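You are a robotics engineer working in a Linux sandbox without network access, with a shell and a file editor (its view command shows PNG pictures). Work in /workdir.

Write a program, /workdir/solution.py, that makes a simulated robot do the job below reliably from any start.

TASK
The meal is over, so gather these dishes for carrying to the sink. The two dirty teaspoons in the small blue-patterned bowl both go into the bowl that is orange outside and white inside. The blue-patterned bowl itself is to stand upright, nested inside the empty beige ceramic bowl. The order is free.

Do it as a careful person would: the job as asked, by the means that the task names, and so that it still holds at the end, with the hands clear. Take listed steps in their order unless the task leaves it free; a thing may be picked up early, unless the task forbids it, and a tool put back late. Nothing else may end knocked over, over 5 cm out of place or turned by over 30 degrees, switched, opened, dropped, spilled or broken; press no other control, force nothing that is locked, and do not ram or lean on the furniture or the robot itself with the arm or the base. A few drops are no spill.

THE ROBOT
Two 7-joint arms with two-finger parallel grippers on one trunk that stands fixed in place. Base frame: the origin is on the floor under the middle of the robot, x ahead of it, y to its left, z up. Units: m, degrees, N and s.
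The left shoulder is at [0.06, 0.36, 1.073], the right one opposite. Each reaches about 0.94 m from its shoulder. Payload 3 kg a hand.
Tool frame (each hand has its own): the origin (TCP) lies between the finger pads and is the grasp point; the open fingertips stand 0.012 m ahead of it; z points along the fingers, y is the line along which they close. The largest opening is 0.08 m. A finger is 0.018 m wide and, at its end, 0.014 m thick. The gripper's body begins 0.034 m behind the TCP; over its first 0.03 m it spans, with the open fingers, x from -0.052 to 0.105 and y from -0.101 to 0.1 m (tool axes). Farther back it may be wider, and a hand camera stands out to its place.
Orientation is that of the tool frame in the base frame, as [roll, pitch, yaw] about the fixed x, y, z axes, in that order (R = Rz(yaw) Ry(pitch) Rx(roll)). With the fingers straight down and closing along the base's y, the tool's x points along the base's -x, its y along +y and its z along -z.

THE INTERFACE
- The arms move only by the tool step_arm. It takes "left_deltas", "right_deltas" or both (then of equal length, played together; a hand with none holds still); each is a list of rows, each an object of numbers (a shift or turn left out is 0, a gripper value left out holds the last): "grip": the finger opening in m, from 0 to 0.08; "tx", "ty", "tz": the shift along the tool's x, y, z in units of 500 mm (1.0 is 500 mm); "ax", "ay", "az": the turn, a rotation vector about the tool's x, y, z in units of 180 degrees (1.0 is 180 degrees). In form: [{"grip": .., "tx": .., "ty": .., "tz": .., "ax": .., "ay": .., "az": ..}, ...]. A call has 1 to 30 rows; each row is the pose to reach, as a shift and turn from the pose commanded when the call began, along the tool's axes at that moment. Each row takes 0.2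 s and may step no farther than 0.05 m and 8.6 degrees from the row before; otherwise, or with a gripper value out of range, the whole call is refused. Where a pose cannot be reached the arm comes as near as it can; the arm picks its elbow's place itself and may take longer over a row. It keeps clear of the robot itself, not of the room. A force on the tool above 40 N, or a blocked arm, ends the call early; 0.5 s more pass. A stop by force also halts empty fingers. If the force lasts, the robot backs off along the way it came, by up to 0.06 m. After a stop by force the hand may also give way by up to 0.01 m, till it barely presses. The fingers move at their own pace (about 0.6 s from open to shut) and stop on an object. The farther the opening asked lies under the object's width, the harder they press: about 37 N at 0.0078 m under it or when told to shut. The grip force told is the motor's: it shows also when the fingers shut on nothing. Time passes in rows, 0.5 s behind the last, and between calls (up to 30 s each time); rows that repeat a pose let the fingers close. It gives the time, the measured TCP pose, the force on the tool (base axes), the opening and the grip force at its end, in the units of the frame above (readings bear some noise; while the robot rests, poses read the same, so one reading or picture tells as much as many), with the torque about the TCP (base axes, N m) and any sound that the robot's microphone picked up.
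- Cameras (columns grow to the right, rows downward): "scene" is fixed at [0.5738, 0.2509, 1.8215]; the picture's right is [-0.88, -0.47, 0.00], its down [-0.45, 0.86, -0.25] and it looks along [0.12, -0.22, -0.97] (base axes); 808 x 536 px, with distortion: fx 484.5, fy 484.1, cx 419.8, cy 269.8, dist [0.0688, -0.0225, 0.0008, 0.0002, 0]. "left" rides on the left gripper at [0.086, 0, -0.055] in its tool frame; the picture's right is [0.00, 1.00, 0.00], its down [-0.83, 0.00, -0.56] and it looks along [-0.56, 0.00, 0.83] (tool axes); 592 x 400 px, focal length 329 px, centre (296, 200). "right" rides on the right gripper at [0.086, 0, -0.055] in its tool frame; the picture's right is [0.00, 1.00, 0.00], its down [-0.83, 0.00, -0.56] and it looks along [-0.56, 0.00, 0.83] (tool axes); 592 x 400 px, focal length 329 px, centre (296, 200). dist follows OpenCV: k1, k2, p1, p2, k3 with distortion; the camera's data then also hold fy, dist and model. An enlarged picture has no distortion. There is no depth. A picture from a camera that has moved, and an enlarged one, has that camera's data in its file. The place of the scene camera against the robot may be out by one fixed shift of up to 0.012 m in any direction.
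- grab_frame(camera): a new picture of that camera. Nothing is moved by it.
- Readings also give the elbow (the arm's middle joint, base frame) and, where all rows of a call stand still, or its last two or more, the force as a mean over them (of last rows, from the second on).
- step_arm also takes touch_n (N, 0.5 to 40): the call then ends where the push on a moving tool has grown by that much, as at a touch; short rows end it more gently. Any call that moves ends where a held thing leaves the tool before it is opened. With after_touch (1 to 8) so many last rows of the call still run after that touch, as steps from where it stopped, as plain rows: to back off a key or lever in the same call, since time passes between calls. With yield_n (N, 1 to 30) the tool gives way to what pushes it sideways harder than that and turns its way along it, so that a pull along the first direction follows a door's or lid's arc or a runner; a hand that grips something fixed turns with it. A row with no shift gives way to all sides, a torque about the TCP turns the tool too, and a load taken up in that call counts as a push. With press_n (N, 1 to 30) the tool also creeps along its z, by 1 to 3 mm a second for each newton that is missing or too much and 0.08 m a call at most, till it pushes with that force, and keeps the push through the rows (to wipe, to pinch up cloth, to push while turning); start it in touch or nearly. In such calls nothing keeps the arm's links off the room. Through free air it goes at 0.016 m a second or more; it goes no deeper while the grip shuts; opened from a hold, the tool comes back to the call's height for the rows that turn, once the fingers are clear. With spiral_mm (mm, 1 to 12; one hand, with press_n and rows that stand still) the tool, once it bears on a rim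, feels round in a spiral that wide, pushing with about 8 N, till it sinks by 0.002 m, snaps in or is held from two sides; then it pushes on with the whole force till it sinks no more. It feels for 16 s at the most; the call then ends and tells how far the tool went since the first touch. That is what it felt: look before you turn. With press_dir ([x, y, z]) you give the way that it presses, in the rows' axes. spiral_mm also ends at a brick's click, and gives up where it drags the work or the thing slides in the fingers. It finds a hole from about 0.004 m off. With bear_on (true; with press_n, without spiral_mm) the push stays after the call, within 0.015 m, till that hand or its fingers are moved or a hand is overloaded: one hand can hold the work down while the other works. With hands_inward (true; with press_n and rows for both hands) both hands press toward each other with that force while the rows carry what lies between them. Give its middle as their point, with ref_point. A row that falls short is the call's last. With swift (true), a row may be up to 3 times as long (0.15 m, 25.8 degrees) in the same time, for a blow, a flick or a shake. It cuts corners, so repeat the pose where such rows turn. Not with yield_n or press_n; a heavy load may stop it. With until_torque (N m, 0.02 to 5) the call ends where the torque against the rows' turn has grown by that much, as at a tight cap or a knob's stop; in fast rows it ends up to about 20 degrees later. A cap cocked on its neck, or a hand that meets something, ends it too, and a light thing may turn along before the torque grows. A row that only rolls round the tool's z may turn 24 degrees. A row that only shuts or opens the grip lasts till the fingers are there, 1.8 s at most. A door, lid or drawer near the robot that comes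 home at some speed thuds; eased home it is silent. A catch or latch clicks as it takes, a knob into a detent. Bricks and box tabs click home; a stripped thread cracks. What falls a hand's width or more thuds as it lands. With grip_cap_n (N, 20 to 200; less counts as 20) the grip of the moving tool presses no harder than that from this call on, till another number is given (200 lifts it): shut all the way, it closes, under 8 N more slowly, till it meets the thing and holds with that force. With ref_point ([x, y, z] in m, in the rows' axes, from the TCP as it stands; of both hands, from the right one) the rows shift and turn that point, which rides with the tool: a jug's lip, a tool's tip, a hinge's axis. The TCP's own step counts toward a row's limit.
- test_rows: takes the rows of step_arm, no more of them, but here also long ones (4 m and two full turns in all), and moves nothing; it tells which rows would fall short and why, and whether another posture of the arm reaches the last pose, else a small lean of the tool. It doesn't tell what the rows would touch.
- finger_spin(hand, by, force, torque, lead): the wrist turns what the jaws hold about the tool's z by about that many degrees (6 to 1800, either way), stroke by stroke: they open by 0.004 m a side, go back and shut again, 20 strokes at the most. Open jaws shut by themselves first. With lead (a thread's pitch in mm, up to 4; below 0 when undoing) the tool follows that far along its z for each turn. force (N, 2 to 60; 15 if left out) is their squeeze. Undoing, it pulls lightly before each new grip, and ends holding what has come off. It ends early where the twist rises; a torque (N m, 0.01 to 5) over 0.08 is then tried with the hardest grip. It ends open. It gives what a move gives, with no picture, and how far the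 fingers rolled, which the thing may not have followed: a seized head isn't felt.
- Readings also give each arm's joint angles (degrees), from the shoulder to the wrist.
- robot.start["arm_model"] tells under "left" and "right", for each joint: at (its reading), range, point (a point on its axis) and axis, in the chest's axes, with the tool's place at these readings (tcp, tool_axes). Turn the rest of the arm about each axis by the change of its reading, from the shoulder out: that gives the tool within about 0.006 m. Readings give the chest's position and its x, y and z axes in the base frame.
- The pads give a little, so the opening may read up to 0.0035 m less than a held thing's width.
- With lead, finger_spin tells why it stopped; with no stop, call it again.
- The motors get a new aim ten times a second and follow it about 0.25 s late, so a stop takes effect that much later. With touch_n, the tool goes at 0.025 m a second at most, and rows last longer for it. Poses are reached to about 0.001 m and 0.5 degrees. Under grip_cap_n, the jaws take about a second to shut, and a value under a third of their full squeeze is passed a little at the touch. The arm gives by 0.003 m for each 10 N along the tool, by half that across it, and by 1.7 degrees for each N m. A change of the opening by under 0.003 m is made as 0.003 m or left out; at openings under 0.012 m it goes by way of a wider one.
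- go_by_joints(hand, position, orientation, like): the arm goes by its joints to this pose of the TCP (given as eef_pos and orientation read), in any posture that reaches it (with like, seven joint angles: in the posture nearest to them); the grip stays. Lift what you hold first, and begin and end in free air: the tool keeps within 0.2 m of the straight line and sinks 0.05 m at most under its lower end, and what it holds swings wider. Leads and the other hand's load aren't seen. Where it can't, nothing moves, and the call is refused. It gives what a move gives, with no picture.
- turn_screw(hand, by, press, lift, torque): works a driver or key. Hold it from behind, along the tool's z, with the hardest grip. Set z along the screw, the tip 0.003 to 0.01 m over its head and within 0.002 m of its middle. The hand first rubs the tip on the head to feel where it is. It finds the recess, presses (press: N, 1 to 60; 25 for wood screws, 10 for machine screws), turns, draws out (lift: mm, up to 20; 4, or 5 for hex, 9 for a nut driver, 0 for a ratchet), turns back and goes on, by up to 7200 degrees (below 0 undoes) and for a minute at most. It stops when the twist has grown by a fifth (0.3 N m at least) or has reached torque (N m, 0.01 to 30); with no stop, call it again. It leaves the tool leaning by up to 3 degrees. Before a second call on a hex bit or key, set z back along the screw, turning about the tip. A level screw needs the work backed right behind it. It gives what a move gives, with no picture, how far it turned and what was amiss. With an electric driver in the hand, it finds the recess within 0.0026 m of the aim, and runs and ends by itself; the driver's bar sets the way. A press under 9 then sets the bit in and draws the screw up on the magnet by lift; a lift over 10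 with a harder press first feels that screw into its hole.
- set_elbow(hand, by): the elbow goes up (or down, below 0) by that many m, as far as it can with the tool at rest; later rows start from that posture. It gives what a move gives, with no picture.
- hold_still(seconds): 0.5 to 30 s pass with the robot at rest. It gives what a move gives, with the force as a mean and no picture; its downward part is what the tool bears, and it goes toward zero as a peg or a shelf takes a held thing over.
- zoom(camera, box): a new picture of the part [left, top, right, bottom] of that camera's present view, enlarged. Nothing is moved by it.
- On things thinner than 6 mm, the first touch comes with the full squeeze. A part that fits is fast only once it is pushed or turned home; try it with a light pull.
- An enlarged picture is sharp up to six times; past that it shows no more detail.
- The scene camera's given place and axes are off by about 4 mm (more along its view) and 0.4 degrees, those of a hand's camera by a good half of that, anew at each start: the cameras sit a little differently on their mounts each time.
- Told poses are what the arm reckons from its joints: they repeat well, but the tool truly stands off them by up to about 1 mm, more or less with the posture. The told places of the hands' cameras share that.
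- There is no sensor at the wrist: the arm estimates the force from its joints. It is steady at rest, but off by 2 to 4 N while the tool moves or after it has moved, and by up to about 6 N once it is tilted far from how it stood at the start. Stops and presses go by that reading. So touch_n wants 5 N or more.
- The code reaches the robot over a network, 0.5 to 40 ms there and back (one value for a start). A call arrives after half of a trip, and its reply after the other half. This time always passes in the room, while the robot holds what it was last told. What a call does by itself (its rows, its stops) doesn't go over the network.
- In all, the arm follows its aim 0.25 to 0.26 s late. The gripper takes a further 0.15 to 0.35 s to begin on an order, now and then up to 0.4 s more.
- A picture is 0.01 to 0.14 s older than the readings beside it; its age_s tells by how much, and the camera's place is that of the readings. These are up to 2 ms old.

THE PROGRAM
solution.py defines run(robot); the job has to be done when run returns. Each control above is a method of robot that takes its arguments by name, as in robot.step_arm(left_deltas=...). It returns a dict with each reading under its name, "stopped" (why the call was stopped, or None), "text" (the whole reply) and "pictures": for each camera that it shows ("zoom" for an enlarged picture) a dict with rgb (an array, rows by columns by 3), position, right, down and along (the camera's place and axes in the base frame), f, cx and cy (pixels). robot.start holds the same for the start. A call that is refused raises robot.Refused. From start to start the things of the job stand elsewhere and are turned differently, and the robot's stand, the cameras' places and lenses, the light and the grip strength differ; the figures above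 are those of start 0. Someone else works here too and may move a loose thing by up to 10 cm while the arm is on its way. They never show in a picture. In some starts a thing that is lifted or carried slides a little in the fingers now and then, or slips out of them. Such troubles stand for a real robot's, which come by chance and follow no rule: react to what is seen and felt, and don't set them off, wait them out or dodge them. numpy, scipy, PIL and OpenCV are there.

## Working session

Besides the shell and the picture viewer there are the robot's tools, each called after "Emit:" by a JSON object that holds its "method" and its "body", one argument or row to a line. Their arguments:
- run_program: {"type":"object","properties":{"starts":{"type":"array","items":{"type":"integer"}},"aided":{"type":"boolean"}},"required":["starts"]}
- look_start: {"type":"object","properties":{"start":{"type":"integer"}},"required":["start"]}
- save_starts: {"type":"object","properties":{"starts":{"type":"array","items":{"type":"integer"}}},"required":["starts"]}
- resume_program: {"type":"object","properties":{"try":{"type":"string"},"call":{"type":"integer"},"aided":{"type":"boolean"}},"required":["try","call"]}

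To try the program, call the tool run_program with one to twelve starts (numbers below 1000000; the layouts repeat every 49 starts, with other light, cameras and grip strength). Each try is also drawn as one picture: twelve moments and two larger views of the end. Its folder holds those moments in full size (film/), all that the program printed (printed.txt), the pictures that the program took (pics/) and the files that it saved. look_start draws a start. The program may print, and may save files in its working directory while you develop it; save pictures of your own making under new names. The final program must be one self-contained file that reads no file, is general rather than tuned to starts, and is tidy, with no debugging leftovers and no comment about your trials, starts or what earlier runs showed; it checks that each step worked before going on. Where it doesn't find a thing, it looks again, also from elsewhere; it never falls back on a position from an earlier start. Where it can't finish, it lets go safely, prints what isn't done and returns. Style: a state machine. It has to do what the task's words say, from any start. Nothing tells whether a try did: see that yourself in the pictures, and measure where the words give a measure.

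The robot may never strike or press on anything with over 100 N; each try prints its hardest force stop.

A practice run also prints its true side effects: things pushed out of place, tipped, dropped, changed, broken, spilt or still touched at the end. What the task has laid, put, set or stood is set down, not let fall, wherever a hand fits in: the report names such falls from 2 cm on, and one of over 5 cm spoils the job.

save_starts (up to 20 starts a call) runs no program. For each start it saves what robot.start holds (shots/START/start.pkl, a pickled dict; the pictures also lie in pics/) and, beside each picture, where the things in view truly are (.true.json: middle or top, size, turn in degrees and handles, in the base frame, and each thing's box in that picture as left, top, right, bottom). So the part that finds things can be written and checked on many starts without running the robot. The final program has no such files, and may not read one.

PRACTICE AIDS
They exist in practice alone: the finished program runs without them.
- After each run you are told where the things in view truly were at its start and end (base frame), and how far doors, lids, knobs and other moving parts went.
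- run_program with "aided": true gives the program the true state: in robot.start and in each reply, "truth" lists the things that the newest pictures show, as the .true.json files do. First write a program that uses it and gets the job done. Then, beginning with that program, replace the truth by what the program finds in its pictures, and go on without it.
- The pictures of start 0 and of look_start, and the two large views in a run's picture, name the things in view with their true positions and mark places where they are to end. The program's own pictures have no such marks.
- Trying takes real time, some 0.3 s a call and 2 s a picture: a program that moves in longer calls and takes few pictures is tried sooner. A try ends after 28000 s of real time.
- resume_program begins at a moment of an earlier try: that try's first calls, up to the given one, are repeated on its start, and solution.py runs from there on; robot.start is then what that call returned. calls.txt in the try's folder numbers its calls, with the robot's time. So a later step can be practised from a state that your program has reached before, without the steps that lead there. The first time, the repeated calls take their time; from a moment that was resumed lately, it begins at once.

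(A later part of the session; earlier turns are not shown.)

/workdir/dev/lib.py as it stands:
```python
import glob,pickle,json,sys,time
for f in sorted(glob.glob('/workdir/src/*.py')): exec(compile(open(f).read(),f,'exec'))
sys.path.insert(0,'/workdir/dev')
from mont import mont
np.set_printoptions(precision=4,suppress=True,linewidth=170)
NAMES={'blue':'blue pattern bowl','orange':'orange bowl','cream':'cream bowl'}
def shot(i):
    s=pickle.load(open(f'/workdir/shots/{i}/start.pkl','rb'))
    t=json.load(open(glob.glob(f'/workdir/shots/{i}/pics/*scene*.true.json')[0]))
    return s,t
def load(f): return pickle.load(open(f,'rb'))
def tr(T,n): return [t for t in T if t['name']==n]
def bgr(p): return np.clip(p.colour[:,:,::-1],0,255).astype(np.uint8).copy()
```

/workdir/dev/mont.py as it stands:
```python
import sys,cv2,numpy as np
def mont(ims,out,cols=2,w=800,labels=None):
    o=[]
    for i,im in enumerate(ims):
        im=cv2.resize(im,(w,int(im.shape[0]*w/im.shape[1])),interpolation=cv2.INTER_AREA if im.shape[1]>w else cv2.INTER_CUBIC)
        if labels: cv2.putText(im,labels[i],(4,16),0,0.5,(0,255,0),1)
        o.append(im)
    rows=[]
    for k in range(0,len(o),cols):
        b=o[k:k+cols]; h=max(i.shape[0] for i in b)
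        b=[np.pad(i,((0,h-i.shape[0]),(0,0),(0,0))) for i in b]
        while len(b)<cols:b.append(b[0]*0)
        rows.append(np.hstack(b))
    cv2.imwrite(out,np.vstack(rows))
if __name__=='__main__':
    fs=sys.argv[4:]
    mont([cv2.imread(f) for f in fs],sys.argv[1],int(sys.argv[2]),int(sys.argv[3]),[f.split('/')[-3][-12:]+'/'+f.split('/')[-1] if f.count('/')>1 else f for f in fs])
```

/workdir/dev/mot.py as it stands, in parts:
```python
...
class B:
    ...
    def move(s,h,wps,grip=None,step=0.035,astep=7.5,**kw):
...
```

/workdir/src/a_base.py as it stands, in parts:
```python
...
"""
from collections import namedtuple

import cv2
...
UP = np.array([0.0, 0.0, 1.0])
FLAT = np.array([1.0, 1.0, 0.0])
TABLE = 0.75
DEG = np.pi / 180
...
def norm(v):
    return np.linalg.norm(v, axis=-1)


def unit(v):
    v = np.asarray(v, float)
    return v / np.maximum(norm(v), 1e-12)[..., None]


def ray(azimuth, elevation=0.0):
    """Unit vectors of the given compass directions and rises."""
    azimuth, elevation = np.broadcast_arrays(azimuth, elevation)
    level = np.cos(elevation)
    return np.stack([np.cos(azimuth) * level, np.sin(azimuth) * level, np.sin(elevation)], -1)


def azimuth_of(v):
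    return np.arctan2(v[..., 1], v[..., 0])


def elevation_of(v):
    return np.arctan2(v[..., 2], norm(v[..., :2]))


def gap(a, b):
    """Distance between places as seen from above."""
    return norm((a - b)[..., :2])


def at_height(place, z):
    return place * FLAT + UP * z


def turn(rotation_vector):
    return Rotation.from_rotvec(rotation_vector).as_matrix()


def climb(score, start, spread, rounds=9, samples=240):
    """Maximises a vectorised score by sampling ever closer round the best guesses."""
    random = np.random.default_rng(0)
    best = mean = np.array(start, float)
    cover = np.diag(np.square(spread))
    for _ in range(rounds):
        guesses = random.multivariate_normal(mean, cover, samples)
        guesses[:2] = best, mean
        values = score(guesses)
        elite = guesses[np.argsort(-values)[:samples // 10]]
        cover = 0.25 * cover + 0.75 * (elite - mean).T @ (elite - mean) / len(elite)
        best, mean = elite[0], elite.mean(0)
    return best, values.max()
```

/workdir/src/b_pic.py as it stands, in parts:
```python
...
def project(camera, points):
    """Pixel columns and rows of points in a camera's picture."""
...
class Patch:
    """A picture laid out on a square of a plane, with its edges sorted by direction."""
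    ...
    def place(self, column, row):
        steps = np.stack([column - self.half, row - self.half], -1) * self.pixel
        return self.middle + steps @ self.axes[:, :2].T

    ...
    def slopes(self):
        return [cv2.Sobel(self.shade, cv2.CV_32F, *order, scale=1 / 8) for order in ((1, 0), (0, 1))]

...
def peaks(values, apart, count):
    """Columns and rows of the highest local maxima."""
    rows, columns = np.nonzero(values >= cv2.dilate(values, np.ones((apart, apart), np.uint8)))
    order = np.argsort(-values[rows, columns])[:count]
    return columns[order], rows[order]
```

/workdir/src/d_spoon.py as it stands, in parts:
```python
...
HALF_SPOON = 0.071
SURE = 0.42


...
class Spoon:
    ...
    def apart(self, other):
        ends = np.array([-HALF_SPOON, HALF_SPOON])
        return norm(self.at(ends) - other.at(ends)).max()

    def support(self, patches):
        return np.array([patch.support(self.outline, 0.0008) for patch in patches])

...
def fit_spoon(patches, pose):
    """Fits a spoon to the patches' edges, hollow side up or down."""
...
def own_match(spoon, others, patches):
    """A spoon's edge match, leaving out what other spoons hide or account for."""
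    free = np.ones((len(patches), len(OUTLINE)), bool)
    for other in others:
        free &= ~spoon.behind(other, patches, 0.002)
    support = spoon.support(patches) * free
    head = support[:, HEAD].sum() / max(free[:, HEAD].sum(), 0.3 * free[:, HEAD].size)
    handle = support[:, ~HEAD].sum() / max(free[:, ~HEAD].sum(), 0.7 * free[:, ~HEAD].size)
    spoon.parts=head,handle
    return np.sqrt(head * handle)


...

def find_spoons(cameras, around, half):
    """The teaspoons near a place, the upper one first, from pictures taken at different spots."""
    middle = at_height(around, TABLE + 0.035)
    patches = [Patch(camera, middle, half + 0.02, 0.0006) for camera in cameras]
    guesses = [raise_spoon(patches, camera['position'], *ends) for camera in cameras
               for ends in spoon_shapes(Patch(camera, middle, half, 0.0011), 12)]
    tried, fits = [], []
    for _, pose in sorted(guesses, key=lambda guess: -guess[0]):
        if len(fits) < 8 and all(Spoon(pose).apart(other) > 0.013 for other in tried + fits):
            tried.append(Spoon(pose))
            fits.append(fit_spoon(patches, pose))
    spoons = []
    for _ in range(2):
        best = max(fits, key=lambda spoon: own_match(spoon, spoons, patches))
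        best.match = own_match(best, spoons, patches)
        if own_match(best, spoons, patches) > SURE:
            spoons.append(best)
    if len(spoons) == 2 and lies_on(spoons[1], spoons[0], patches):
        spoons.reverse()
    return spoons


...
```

View /workdir/dev/v.png

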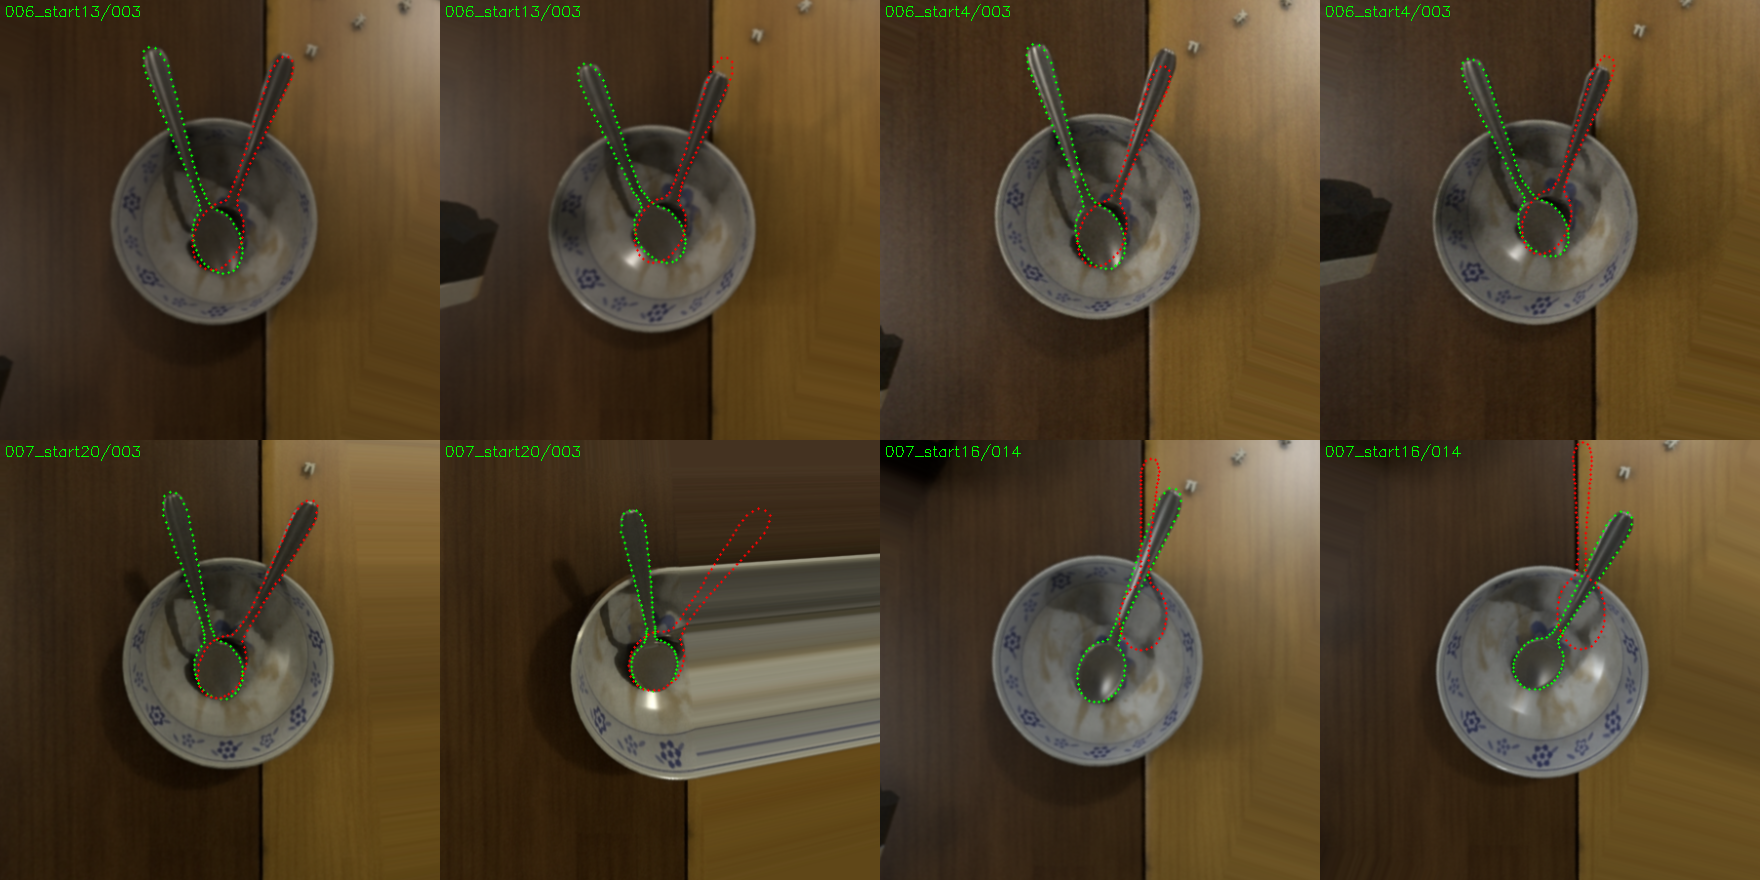

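```bash
cd /workdir; python3 - <<'EOF'
s=open('src/a_base.py').read()
s=s.replace("from collections import namedtuple\n","from collections import Counter, namedtuple\nfrom enum import Enum, auto\nfrom itertools import product\n")
s=s.replace('''def climb(''','''class Pose(namedtuple('Pose', 'place axes')):
    """A frame: its origin, and its axes as columns."""

    def apply(self, points):
        return self.place + points @ self.axes.T

    def local(self, points):
        return (points - self.place) @ self.axes

    def shifted(self, shift):
        return Pose(self.place + shift, self.axes)

    def backed(self, distance):
        return self.shifted(-distance * self.axes[:, 2])


def tool_axes(heading, lean=np.zeros(3)):
    """A hand with its camera side toward `heading` and its fingers swung from straight down
    toward the level vector `lean`, by that vector's length."""
    x = ray(heading)
    return turn(np.cross(lean, UP)) @ np.column_stack([x, np.cross(x, UP), -UP])


def heading_and_lean(axes):
    lean = unit(axes[:, 2] * FLAT) * (elevation_of(axes[:, 2]) + np.pi / 2)
    return azimuth_of(turn(np.cross(UP, lean)) @ axes[:, 0]), lean


def climb(''')
open('src/a_base.py','w').write(s)

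s=open('src/d_spoon.py').read()
s=s.replace('''def find_spoons(cameras, around, half):''','''def find_spoons(cameras, around, half, bowls):''')
s=s.replace('''        if len(fits) < 8 and all(Spoon(pose).apart(other) > 0.013 for other in tried + fits):
            tried.append(Spoon(pose))
            fits.append(fit_spoon(patches, pose))
    spoons = []
    for _ in range(2):
        best = max(fits, key=lambda spoon: own_match(spoon, spoons, patches))
        best.match = own_match(best, spoons, patches)
        if own_match(best, spoons, patches) > SURE:
            spoons.append(best)
''','''        if len(tried) < 12 and all(Spoon(pose).apart(other) > 0.012 for other in tried + fits):
            tried.append(Spoon(pose))
            spoon = fit_spoon(patches, pose)
            if not any(bowl.pierced_by(spoon.outline) for bowl in bowls):
                fits.append(spoon)
    spoons = []
    while fits and len(spoons) < 2:
        head, handle = np.transpose([own_match(spoon, spoons, patches) for spoon in fits])
        values = (0.35 * head + 0.65 * handle) * (head > 0.28) * (handle > 0.4)
        for q,a,b in zip(fits,head,handle): q.parts=(a,b)
        REST[:]=sorted(fits,key=lambda q:-np.sqrt(np.prod(q.parts)))[:1]
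        if values.max() < 0.45:
            break
        spoons.append(fits.pop(np.argmax(values))); REST[:]=[]
''')
s=s.replace('''    spoon.parts=head,handle
    return np.sqrt(head * handle)
''','''    return head, handle
''').replace("SURE = 0.42\n","REST=[]\n").replace("A spoon's edge match, leaving","Edge matches of a spoon's head and handle, leaving")
open('src/d_spoon.py','w').write(s)
EOF
cat > src/c_bowl.py <<'EOF'


# ---------------------------------------------------------------- bowls

Shape = namedtuple('Shape', 'radius height depths radii')  # the wall's radii at depths under the rim
SHAPES = {
    'blue': Shape(0.0590, 0.053, (0, 0.023, 0.036, 0.053), (0.059, 0.054, 0.046, 0.028)),
    'cream': Shape(0.0735, 0.051, (0, 0.024, 0.051), (0.074, 0.066, 0.035)),
    'orange': Shape(0.0800, 0.075, (0, 0.053, 0.075), (0.081, 0.072, 0.052)),
}
CIRCLE = ray(np.arange(96) * np.pi / 48)
PALENESS = np.float32([-1.0, 0.45, 0.7])  # high on china, low on wood


class Bowl:
    """A bowl, given by the middle of its rim and the way that it opens."""

    def __init__(self, name, rim, opening=UP):
        self.name, self.shape, self.rim, self.opening = name, SHAPES[name], rim, opening
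        self.tilt = np.pi / 2 - elevation_of(opening)

    def shifted(self, shift):
        return Bowl(self.name, self.rim + shift, self.opening)

    def radius_and_depth(self, points):
        depth = (self.rim - points) @ self.opening
        return norm(points - self.rim + depth[..., None] * self.opening), depth

    def distance(self, points):
        """From each point to the wall."""
        depths = np.linspace(0, self.shape.height, 30)
        radii = np.interp(depths, self.shape.depths, self.shape.radii)
        radius, depth = self.radius_and_depth(points)
        return np.hypot(radius[..., None] - radii, depth[..., None] - depths).min(-1)

    def outside_by(self, points):
        """How far the points that lie well under the rim are outside the wall."""
        radius, depth = self.radius_and_depth(points)
        return (radius - np.interp(depth, self.shape.depths, self.shape.radii))[depth > 0.012]

    def pierced_by(self, points):
        outside = self.outside_by(points)
        return (outside > 0.008).any() and (outside < -0.008).any()

    def holds(self, points):
        return (self.outside_by(points) < 0).sum() > len(points) / 4


def rim_match(patch, radius):
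    """How well a rim of this radius, with china inside and wood outside, fits round each pixel."""
    gx, gy = (g @ PALENESS for g in patch.slopes())
    length = np.hypot(gx, gy) + 0.02
    reach = int(radius / patch.pixel) + 4
    y, x = np.mgrid[-reach:reach + 1, -reach:reach + 1]
    distance = np.maximum(np.hypot(x, y), 1e-6)
    band = np.exp(-0.5 * (distance - radius / patch.pixel) ** 2)
    band /= -band.sum() * distance
    return sum(cv2.filter2D(g / length * patch.seen, -1, band * k, borderType=cv2.BORDER_CONSTANT)
               for g, k in ((gx, x), (gy, y)))


def rim_candidates(camera, name, around, half, count):
    """Likely middles of a standing bowl's rim, with their matches."""
    shape = SHAPES[name]
    patch = Patch(camera, at_height(around, TABLE + shape.height), half, 0.002)
    match = rim_match(patch, shape.radius)
    columns, rows = peaks(match, 15, count)
    return list(zip(patch.place(columns, rows), match[rows, columns]))


def find_bowls(camera):
    """The likeliest places of all three bowls in a wide picture; those in doubt are left out."""
    options = []
    for name in SHAPES:
        candidates = rim_candidates(camera, name, np.array([0.7, 0.0, 0.0]), 0.72, 12)
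        options.append([(rim, match) for rim, match in candidates if 0.35 < rim[0] < 1.02])
    choices = [choice for choice in product(*(option + [(None, 0.5)] for option in options))
               if all(a is None or b is None or a is b or gap(a, b) > 0.11
                      for (a, _), (b, _) in product(choice, choice))]
    best = max(choices, key=lambda choice: sum(match for _, match in choice))
    return {name: Bowl(name, rim) for name, (rim, _) in zip(SHAPES, best) if rim is not None}


def rim_outline(poses, radius):
    """Rims for poses (x, y, z, slope along x, slope along y)."""
    rise = poses[..., 3:5] @ CIRCLE[:, :2].T
    return poses[..., None, :3] + radius * unit(CIRCLE + rise[..., None] * UP)


def fit_bowl(cameras, bowl, shift=0.003, rise=0.0, tilt=0.0):
    """Fits a bowl's rim to the pictures' edges, with the freedom given; gives it and its match."""
    radius = bowl.shape.radius
    patches = [Patch(camera, bowl.rim, radius + 0.045, 0.0007) for camera in cameras]
    pose = np.r_[bowl.rim, -bowl.opening[:2] / bowl.opening[2]]
    spread = np.array([shift, shift, rise, tilt, tilt])
    for slack, share in ((0.002, 1.0), (0.0008, 0.3)):
        def score(poses):
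            rims = rim_outline(poses, radius)
            return np.mean([patch.support(rims, slack).mean(-1) for patch in patches], 0)
        pose, value = climb(score, pose, spread * share, 6, 300 if tilt else 100)
    return Bowl(bowl.name, pose[:3], unit(np.r_[-pose[3:], 1])), value


def spot_bowl(camera, bowl):
    """A standing bowl within a hand's length of where it was, or None."""
    fits = []
    for rim, match in rim_candidates(camera, bowl.name, bowl.rim, 0.22, 3):
        fit, edges = fit_bowl([camera], Bowl(bowl.name, rim))
        fits.append(((match + edges) / 2, fit))
    value, fit = max(fits, key=lambda pair: pair[0])
    SPOT[:]=[v for v,_ in fits]
    return fit if value > 0.4 else None
SPOT=[]
EOF
cat > src/e_arm.py <<'EOF'


# ---------------------------------------------------------------- arms

class Stuck(Exception):
    """The step in hand can't go on."""


class Slipped(Exception):
    """What a hand held has left it."""


class Arm:
    """One arm with its gripper and its camera. `readings` is shared with the other arm."""

    def __init__(self, robot, hand, readings):
        self.robot, self.hand, self.readings = robot, hand, readings
        self.side = 1 if hand == 'left' else -1
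        model, chest = robot.start['arm_model'][hand], np.array(readings['chest position'])
        self.at, self.limits = np.radians(model['at']), np.radians(model['range']) + [0.08, -0.08]
        self.points, self.joint_axes = chest + model['point'], unit(model['axis'])
        self.shoulder, self.first = self.points[0], self.pose
        self.limits[3, 0] = 41 * DEG  # a straighter elbow follows its aim poorly
        self.camera = robot.start['pictures'][hand]
        self.mount = self.first.local(self.camera['position'])
        self.sight = self.camera['along'] @ self.first.axes
        self.holding = False

    @property
    def pose(self):
        angles = self.readings[f'{self.hand}_orientation']
        return Pose(np.array(self.readings[f'{self.hand}_eef_pos']),
                    Rotation.from_euler('xyz', angles, degrees=True).as_matrix())

    @property
    def width(self):
        return self.readings[f'{self.hand}_gripper_width']

    def bearing(self, place):
        return azimuth_of(place - self.shoulder)

    def roll(self, place, heading):
        """About how the last joint stands for a heading, wrapped into that joint's range."""
        angle = self.side * (heading - np.pi - self.bearing(place))
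        return (angle + 225 * DEG) % (2 * np.pi) - 225 * DEG

    def forward(self, joints):
        """The tool's pose at these joint angles, and its Jacobian."""
        frame, points, axes = Pose(np.zeros(3), np.eye(3)), [], []
        turns = turn(self.joint_axes * (joints - self.at)[:, None])
        for point, axis, rotation in zip(self.points, self.joint_axes, turns):
            points.append(frame.apply(point))
            axes.append(frame.axes @ axis)
            frame = Pose(frame.apply(point - rotation @ point), frame.axes @ rotation)
        tool = Pose(frame.apply(self.first.place), frame.axes @ self.first.axes)
        return tool, np.hstack([np.cross(axes, tool.place - points), axes]).T

    def posture(self, pose):
        """Joint angles that reach a pose with the elbow straight up, or None."""
        roll = self.roll(pose.place, heading_and_lean(pose.axes)[0])
        joints = np.array([-self.side * self.bearing(pose.place), 0.3, 0, 1.6, 0, 1.1, roll])
        for _ in range(16):
            tool, jacobian = self.forward(joints)
            twist = Rotation.from_matrix(pose.axes @ tool.axes.T).as_rotvec()
            error = np.r_[pose.place - tool.place, twist]
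            if norm(error) < 0.0005:
                return joints
            jacobian[:, 2] = 0
            step = jacobian.T @ np.linalg.solve(jacobian @ jacobian.T + 1e-4 * np.eye(6), error)
            joints = np.clip(joints + step / max(1, norm(step) / 0.6), *self.limits.T)
        return None

    def reaches(self, *poses):
        return all(self.posture(pose) is not None for pose in poses)

    def note(self, reply):
        self.readings.update(reply)
        if self.holding and (self.width < 0.0008 or 'left the tool' in (reply['stopped'] or '')):
            self.holding = False
            raise Slipped()

    def is_at(self, pose, near=0.004):
        twist = Rotation.from_matrix(self.pose.axes.T @ pose.axes).magnitude()
        return norm(self.pose.place - pose.place) < near and twist < 10 * near

    def travel(self, pose):
        """Takes the empty hand by its joints to a pose well above the dishes."""
        if self.is_at(pose):
            return
        joints = self.posture(pose)
        if joints is None:
            raise Stuck(f'the {self.hand} hand has no posture for its next place')
        self.rise()
        angles = Rotation.from_matrix(pose.axes).as_euler('xyz', degrees=True)
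        try:
            self.note(self.robot.go_by_joints(hand=self.hand, position=pose.place.tolist(),
                                              orientation=angles.tolist(),
                                              like=np.degrees(joints).tolist()))
        except self.robot.Refused:
            pass
        if not self.is_at(pose):
            self.glide(pose)

    def rise(self):
        """Takes the hand straight up, clear of the dishes."""
        if self.pose.place[2] < CLEAR - 0.01:
            self.glide(Pose(self.pose.backed(0.02).place * FLAT + UP * CLEAR, self.pose.axes))

    def path(self, goal, step):
        """Poses on the straight way to the goal, turning the way that the last joint can."""
        start, ends = self.pose, []
        for pose in (start, goal):
            heading, lean = heading_and_lean(pose.axes)
            heading = np.pi + self.bearing(pose.place) + self.side * self.roll(pose.place, heading)
            ends.append(np.r_[pose.place, heading, lean])
        change = ends[1] - ends[0]
        count = int(max(norm(change[:3]) / step, norm(change[3:]) / (6.5 * DEG))) + 1
        way = np.linspace(*ends, count + 1)[1:]
        return [Pose(values[:3], tool_axes(values[3], values[4:])) for values in way]

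    def glide(self, goal, step=0.025, grip=None, **options):
        """Moves in a straight line; tells whether a touch that was asked for ended the move."""
        poses = self.path(goal, step)
        while poses:
            start, rows = self.pose, []
            part, poses = poses[:22], poses[22:]
            for pose in part:
                twist = Rotation.from_matrix(start.axes.T @ pose.axes).as_rotvec()
                values = np.r_[start.local(pose.place) / 0.5, twist / np.pi].tolist()
                rows.append(dict(zip(('tx', 'ty', 'tz', 'ax', 'ay', 'az'), values)))
                if grip is not None:
                    rows[-1]['grip'] = grip
            self.note(self.robot.step_arm(**{f'{self.hand}_deltas': rows}, **options))
            if self.readings['stopped'] and 'touch_n' in options:
                return True
            if not self.is_at(part[-1], 0.008):
                raise Stuck(f'the {self.hand} hand was held up on its way')
        return False

    def grip(self, width):
        self.holding = False
        self.note(self.robot.step_arm(**{f'{self.hand}_deltas': [{'grip': float(width)}]}))

    def view(self, target, height, offset=np.zeros(3)):
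        """A pose in which the camera looks down on a target, from as near above it as can be."""
        outward = ray(self.bearing(target))
        for back in np.arange(0, 0.3, 0.02):
            eye = target + UP * height + offset - outward * back
            lean = 27 * DEG + np.arctan((target - eye) @ outward / height)
            axes = tool_axes(self.bearing(target), outward * np.clip(lean, 12 * DEG, 50 * DEG))
            pose = Pose(eye - axes @ self.mount, axes)
            if self.reaches(pose):
                return pose
        raise Stuck(f'the {self.hand} hand can\'t get a view of its work')

    def station(self):
        """Where the hand waits: off the scene camera's view, looking across the table."""
        heading = -self.side * 52 * DEG
        axes = tool_axes(heading + np.pi, ray(heading) * 20 * DEG)
        return Pose(np.array([0.38, self.side * 0.31, 1.27]) - axes @ self.mount, axes)

    def look(self, middle, half):
        change = self.pose.axes @ self.first.axes.T
        camera = {key: change @ self.camera[key] for key in ('right', 'down', 'along')}
        camera = dict(self.camera, position=self.pose.apply(self.mount), **camera)
        return close_up(self.robot, self.hand, camera, middle, half)


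def close_up(robot, name, camera, middle, half):
    """A new picture from a camera, enlarged to show `half` to all sides of a place."""
    height, width = camera['rgb'].shape[:2]
    along, across = camera['down'] * half, camera['right'] * half
    u, v = project(camera, middle + np.array([along, -along, across, -across]))
    box = np.clip([u.min(), v.min(), u.max(), v.max()], 0, [width, height] * 2).astype(int)
    if min(box[2:] - box[:2]) < 40 or box[2] - box[0] > 0.8 * width:
        return robot.grab_frame(camera=name)['pictures'][name]
    return robot.zoom(camera=name, box=box.tolist())['pictures']['zoom']
EOF
sed -i 's/^TABLE = 0.75$/TABLE = 0.75\nCLEAR = TABLE + 0.21  # a hand at this height passes over the dishes with what it holds/' src/a_base.py
python3 - <<'EOF'
exec(open('/workdir/dev/lib.py').read())
class R: pass
for i in (0,5,11):
    r=R(); r.start=shot(i)[0]; rd=dict(r.start)
    for h in ('left','right'):
        a=Arm(r,h,rd); t0=time.time(); q=a.posture(a.station()); print(h,a.station().place,np.degrees(q).round(),a.mount,a.sight,round(time.time()-t0,3))
for T in ([0.58,-0.46,0.79],[0.58,-0.15,.79],[0.85,-0.01,0.79],[0.95,0.08,0.79],[0.5,-0.3,.79]):
    p=a.view(np.array(T),0.28); print(T,p.apply(a.mount),np.degrees(a.posture(p)).round())
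# scene bowls
for i in range(30):
    s,t=shot(i); B=find_bowls(s['pictures']['scene'])
    print(i,[ (k,round(gap(b.rim,np.array(tr(t['things'],NAMES[k])[0]['centre']))*1000)) for k,b in B.items()],end='; ')
EOF
```

```text
left [0.4403 0.2318 1.2474] [ 13. -38.   0. 133.  13.  69. -42.] [ 0.0851  0.0006 -0.0551] [-0.5615  0.0001  0.8274] 0.004
right [ 0.4409 -0.2314  1.2475] [ 13. -38.   0. 133.  13.  69. -42.] [ 0.0857 -0.0004 -0.0551] [-0.5607  0.0003  0.8282] 0.001
left [0.4417 0.2323 1.2475] [ 13. -38.   0. 133.  13.  69. -42.] [ 0.0855 -0.0007 -0.0551] [-0.5616  0.0011  0.8274] 0.001
right [ 0.4416 -0.232   1.2473] [ 13. -38.   0. 133.  13.  69. -42.] [ 0.0856  0.0005 -0.0553] [-0.5619  0.0003  0.8273] 0.001
left [0.4406 0.2328 1.2472] [ 13. -38.   0. 133.  13.  69. -42.] [ 0.0844 -0.0003 -0.055 ] [-0.5622 -0.0011  0.8271] 0.001
right [ 0.4417 -0.2314  1.2476] [ 13. -38.   0. 133.  13.  69. -42.] [ 0.0862  0.0002 -0.0552] [-0.5624 -0.0004  0.8268] 0.001
[0.58, -0.46, 0.79] [ 0.58 -0.46  1.07] [ -11.  -11.    0.  157.   -0.    7. -180.]
[0.58, -0.15, 0.79] [ 0.58 -0.15  1.07] [  22.   -6.    0.  151.   -0.    7. -180.]
[0.85, -0.01, 0.79] [ 0.85 -0.01  1.07] [  24.   41.    0.   81.    0.   31. -180.]
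[0.95, 0.08, 0.79] [0.8962 0.0534 1.07  ] [  26.   61.    0.   52.    0.   28. -180.]Traceback (most recent call last):
  File "<stdin>", line 8, in <module>
  File "/workdir/src/e_arm.py", line 154, in view
    raise Stuck(f'the {self.hand} hand can\'t get a view of its work')
Stuck: the right hand can't get a view of its work
```

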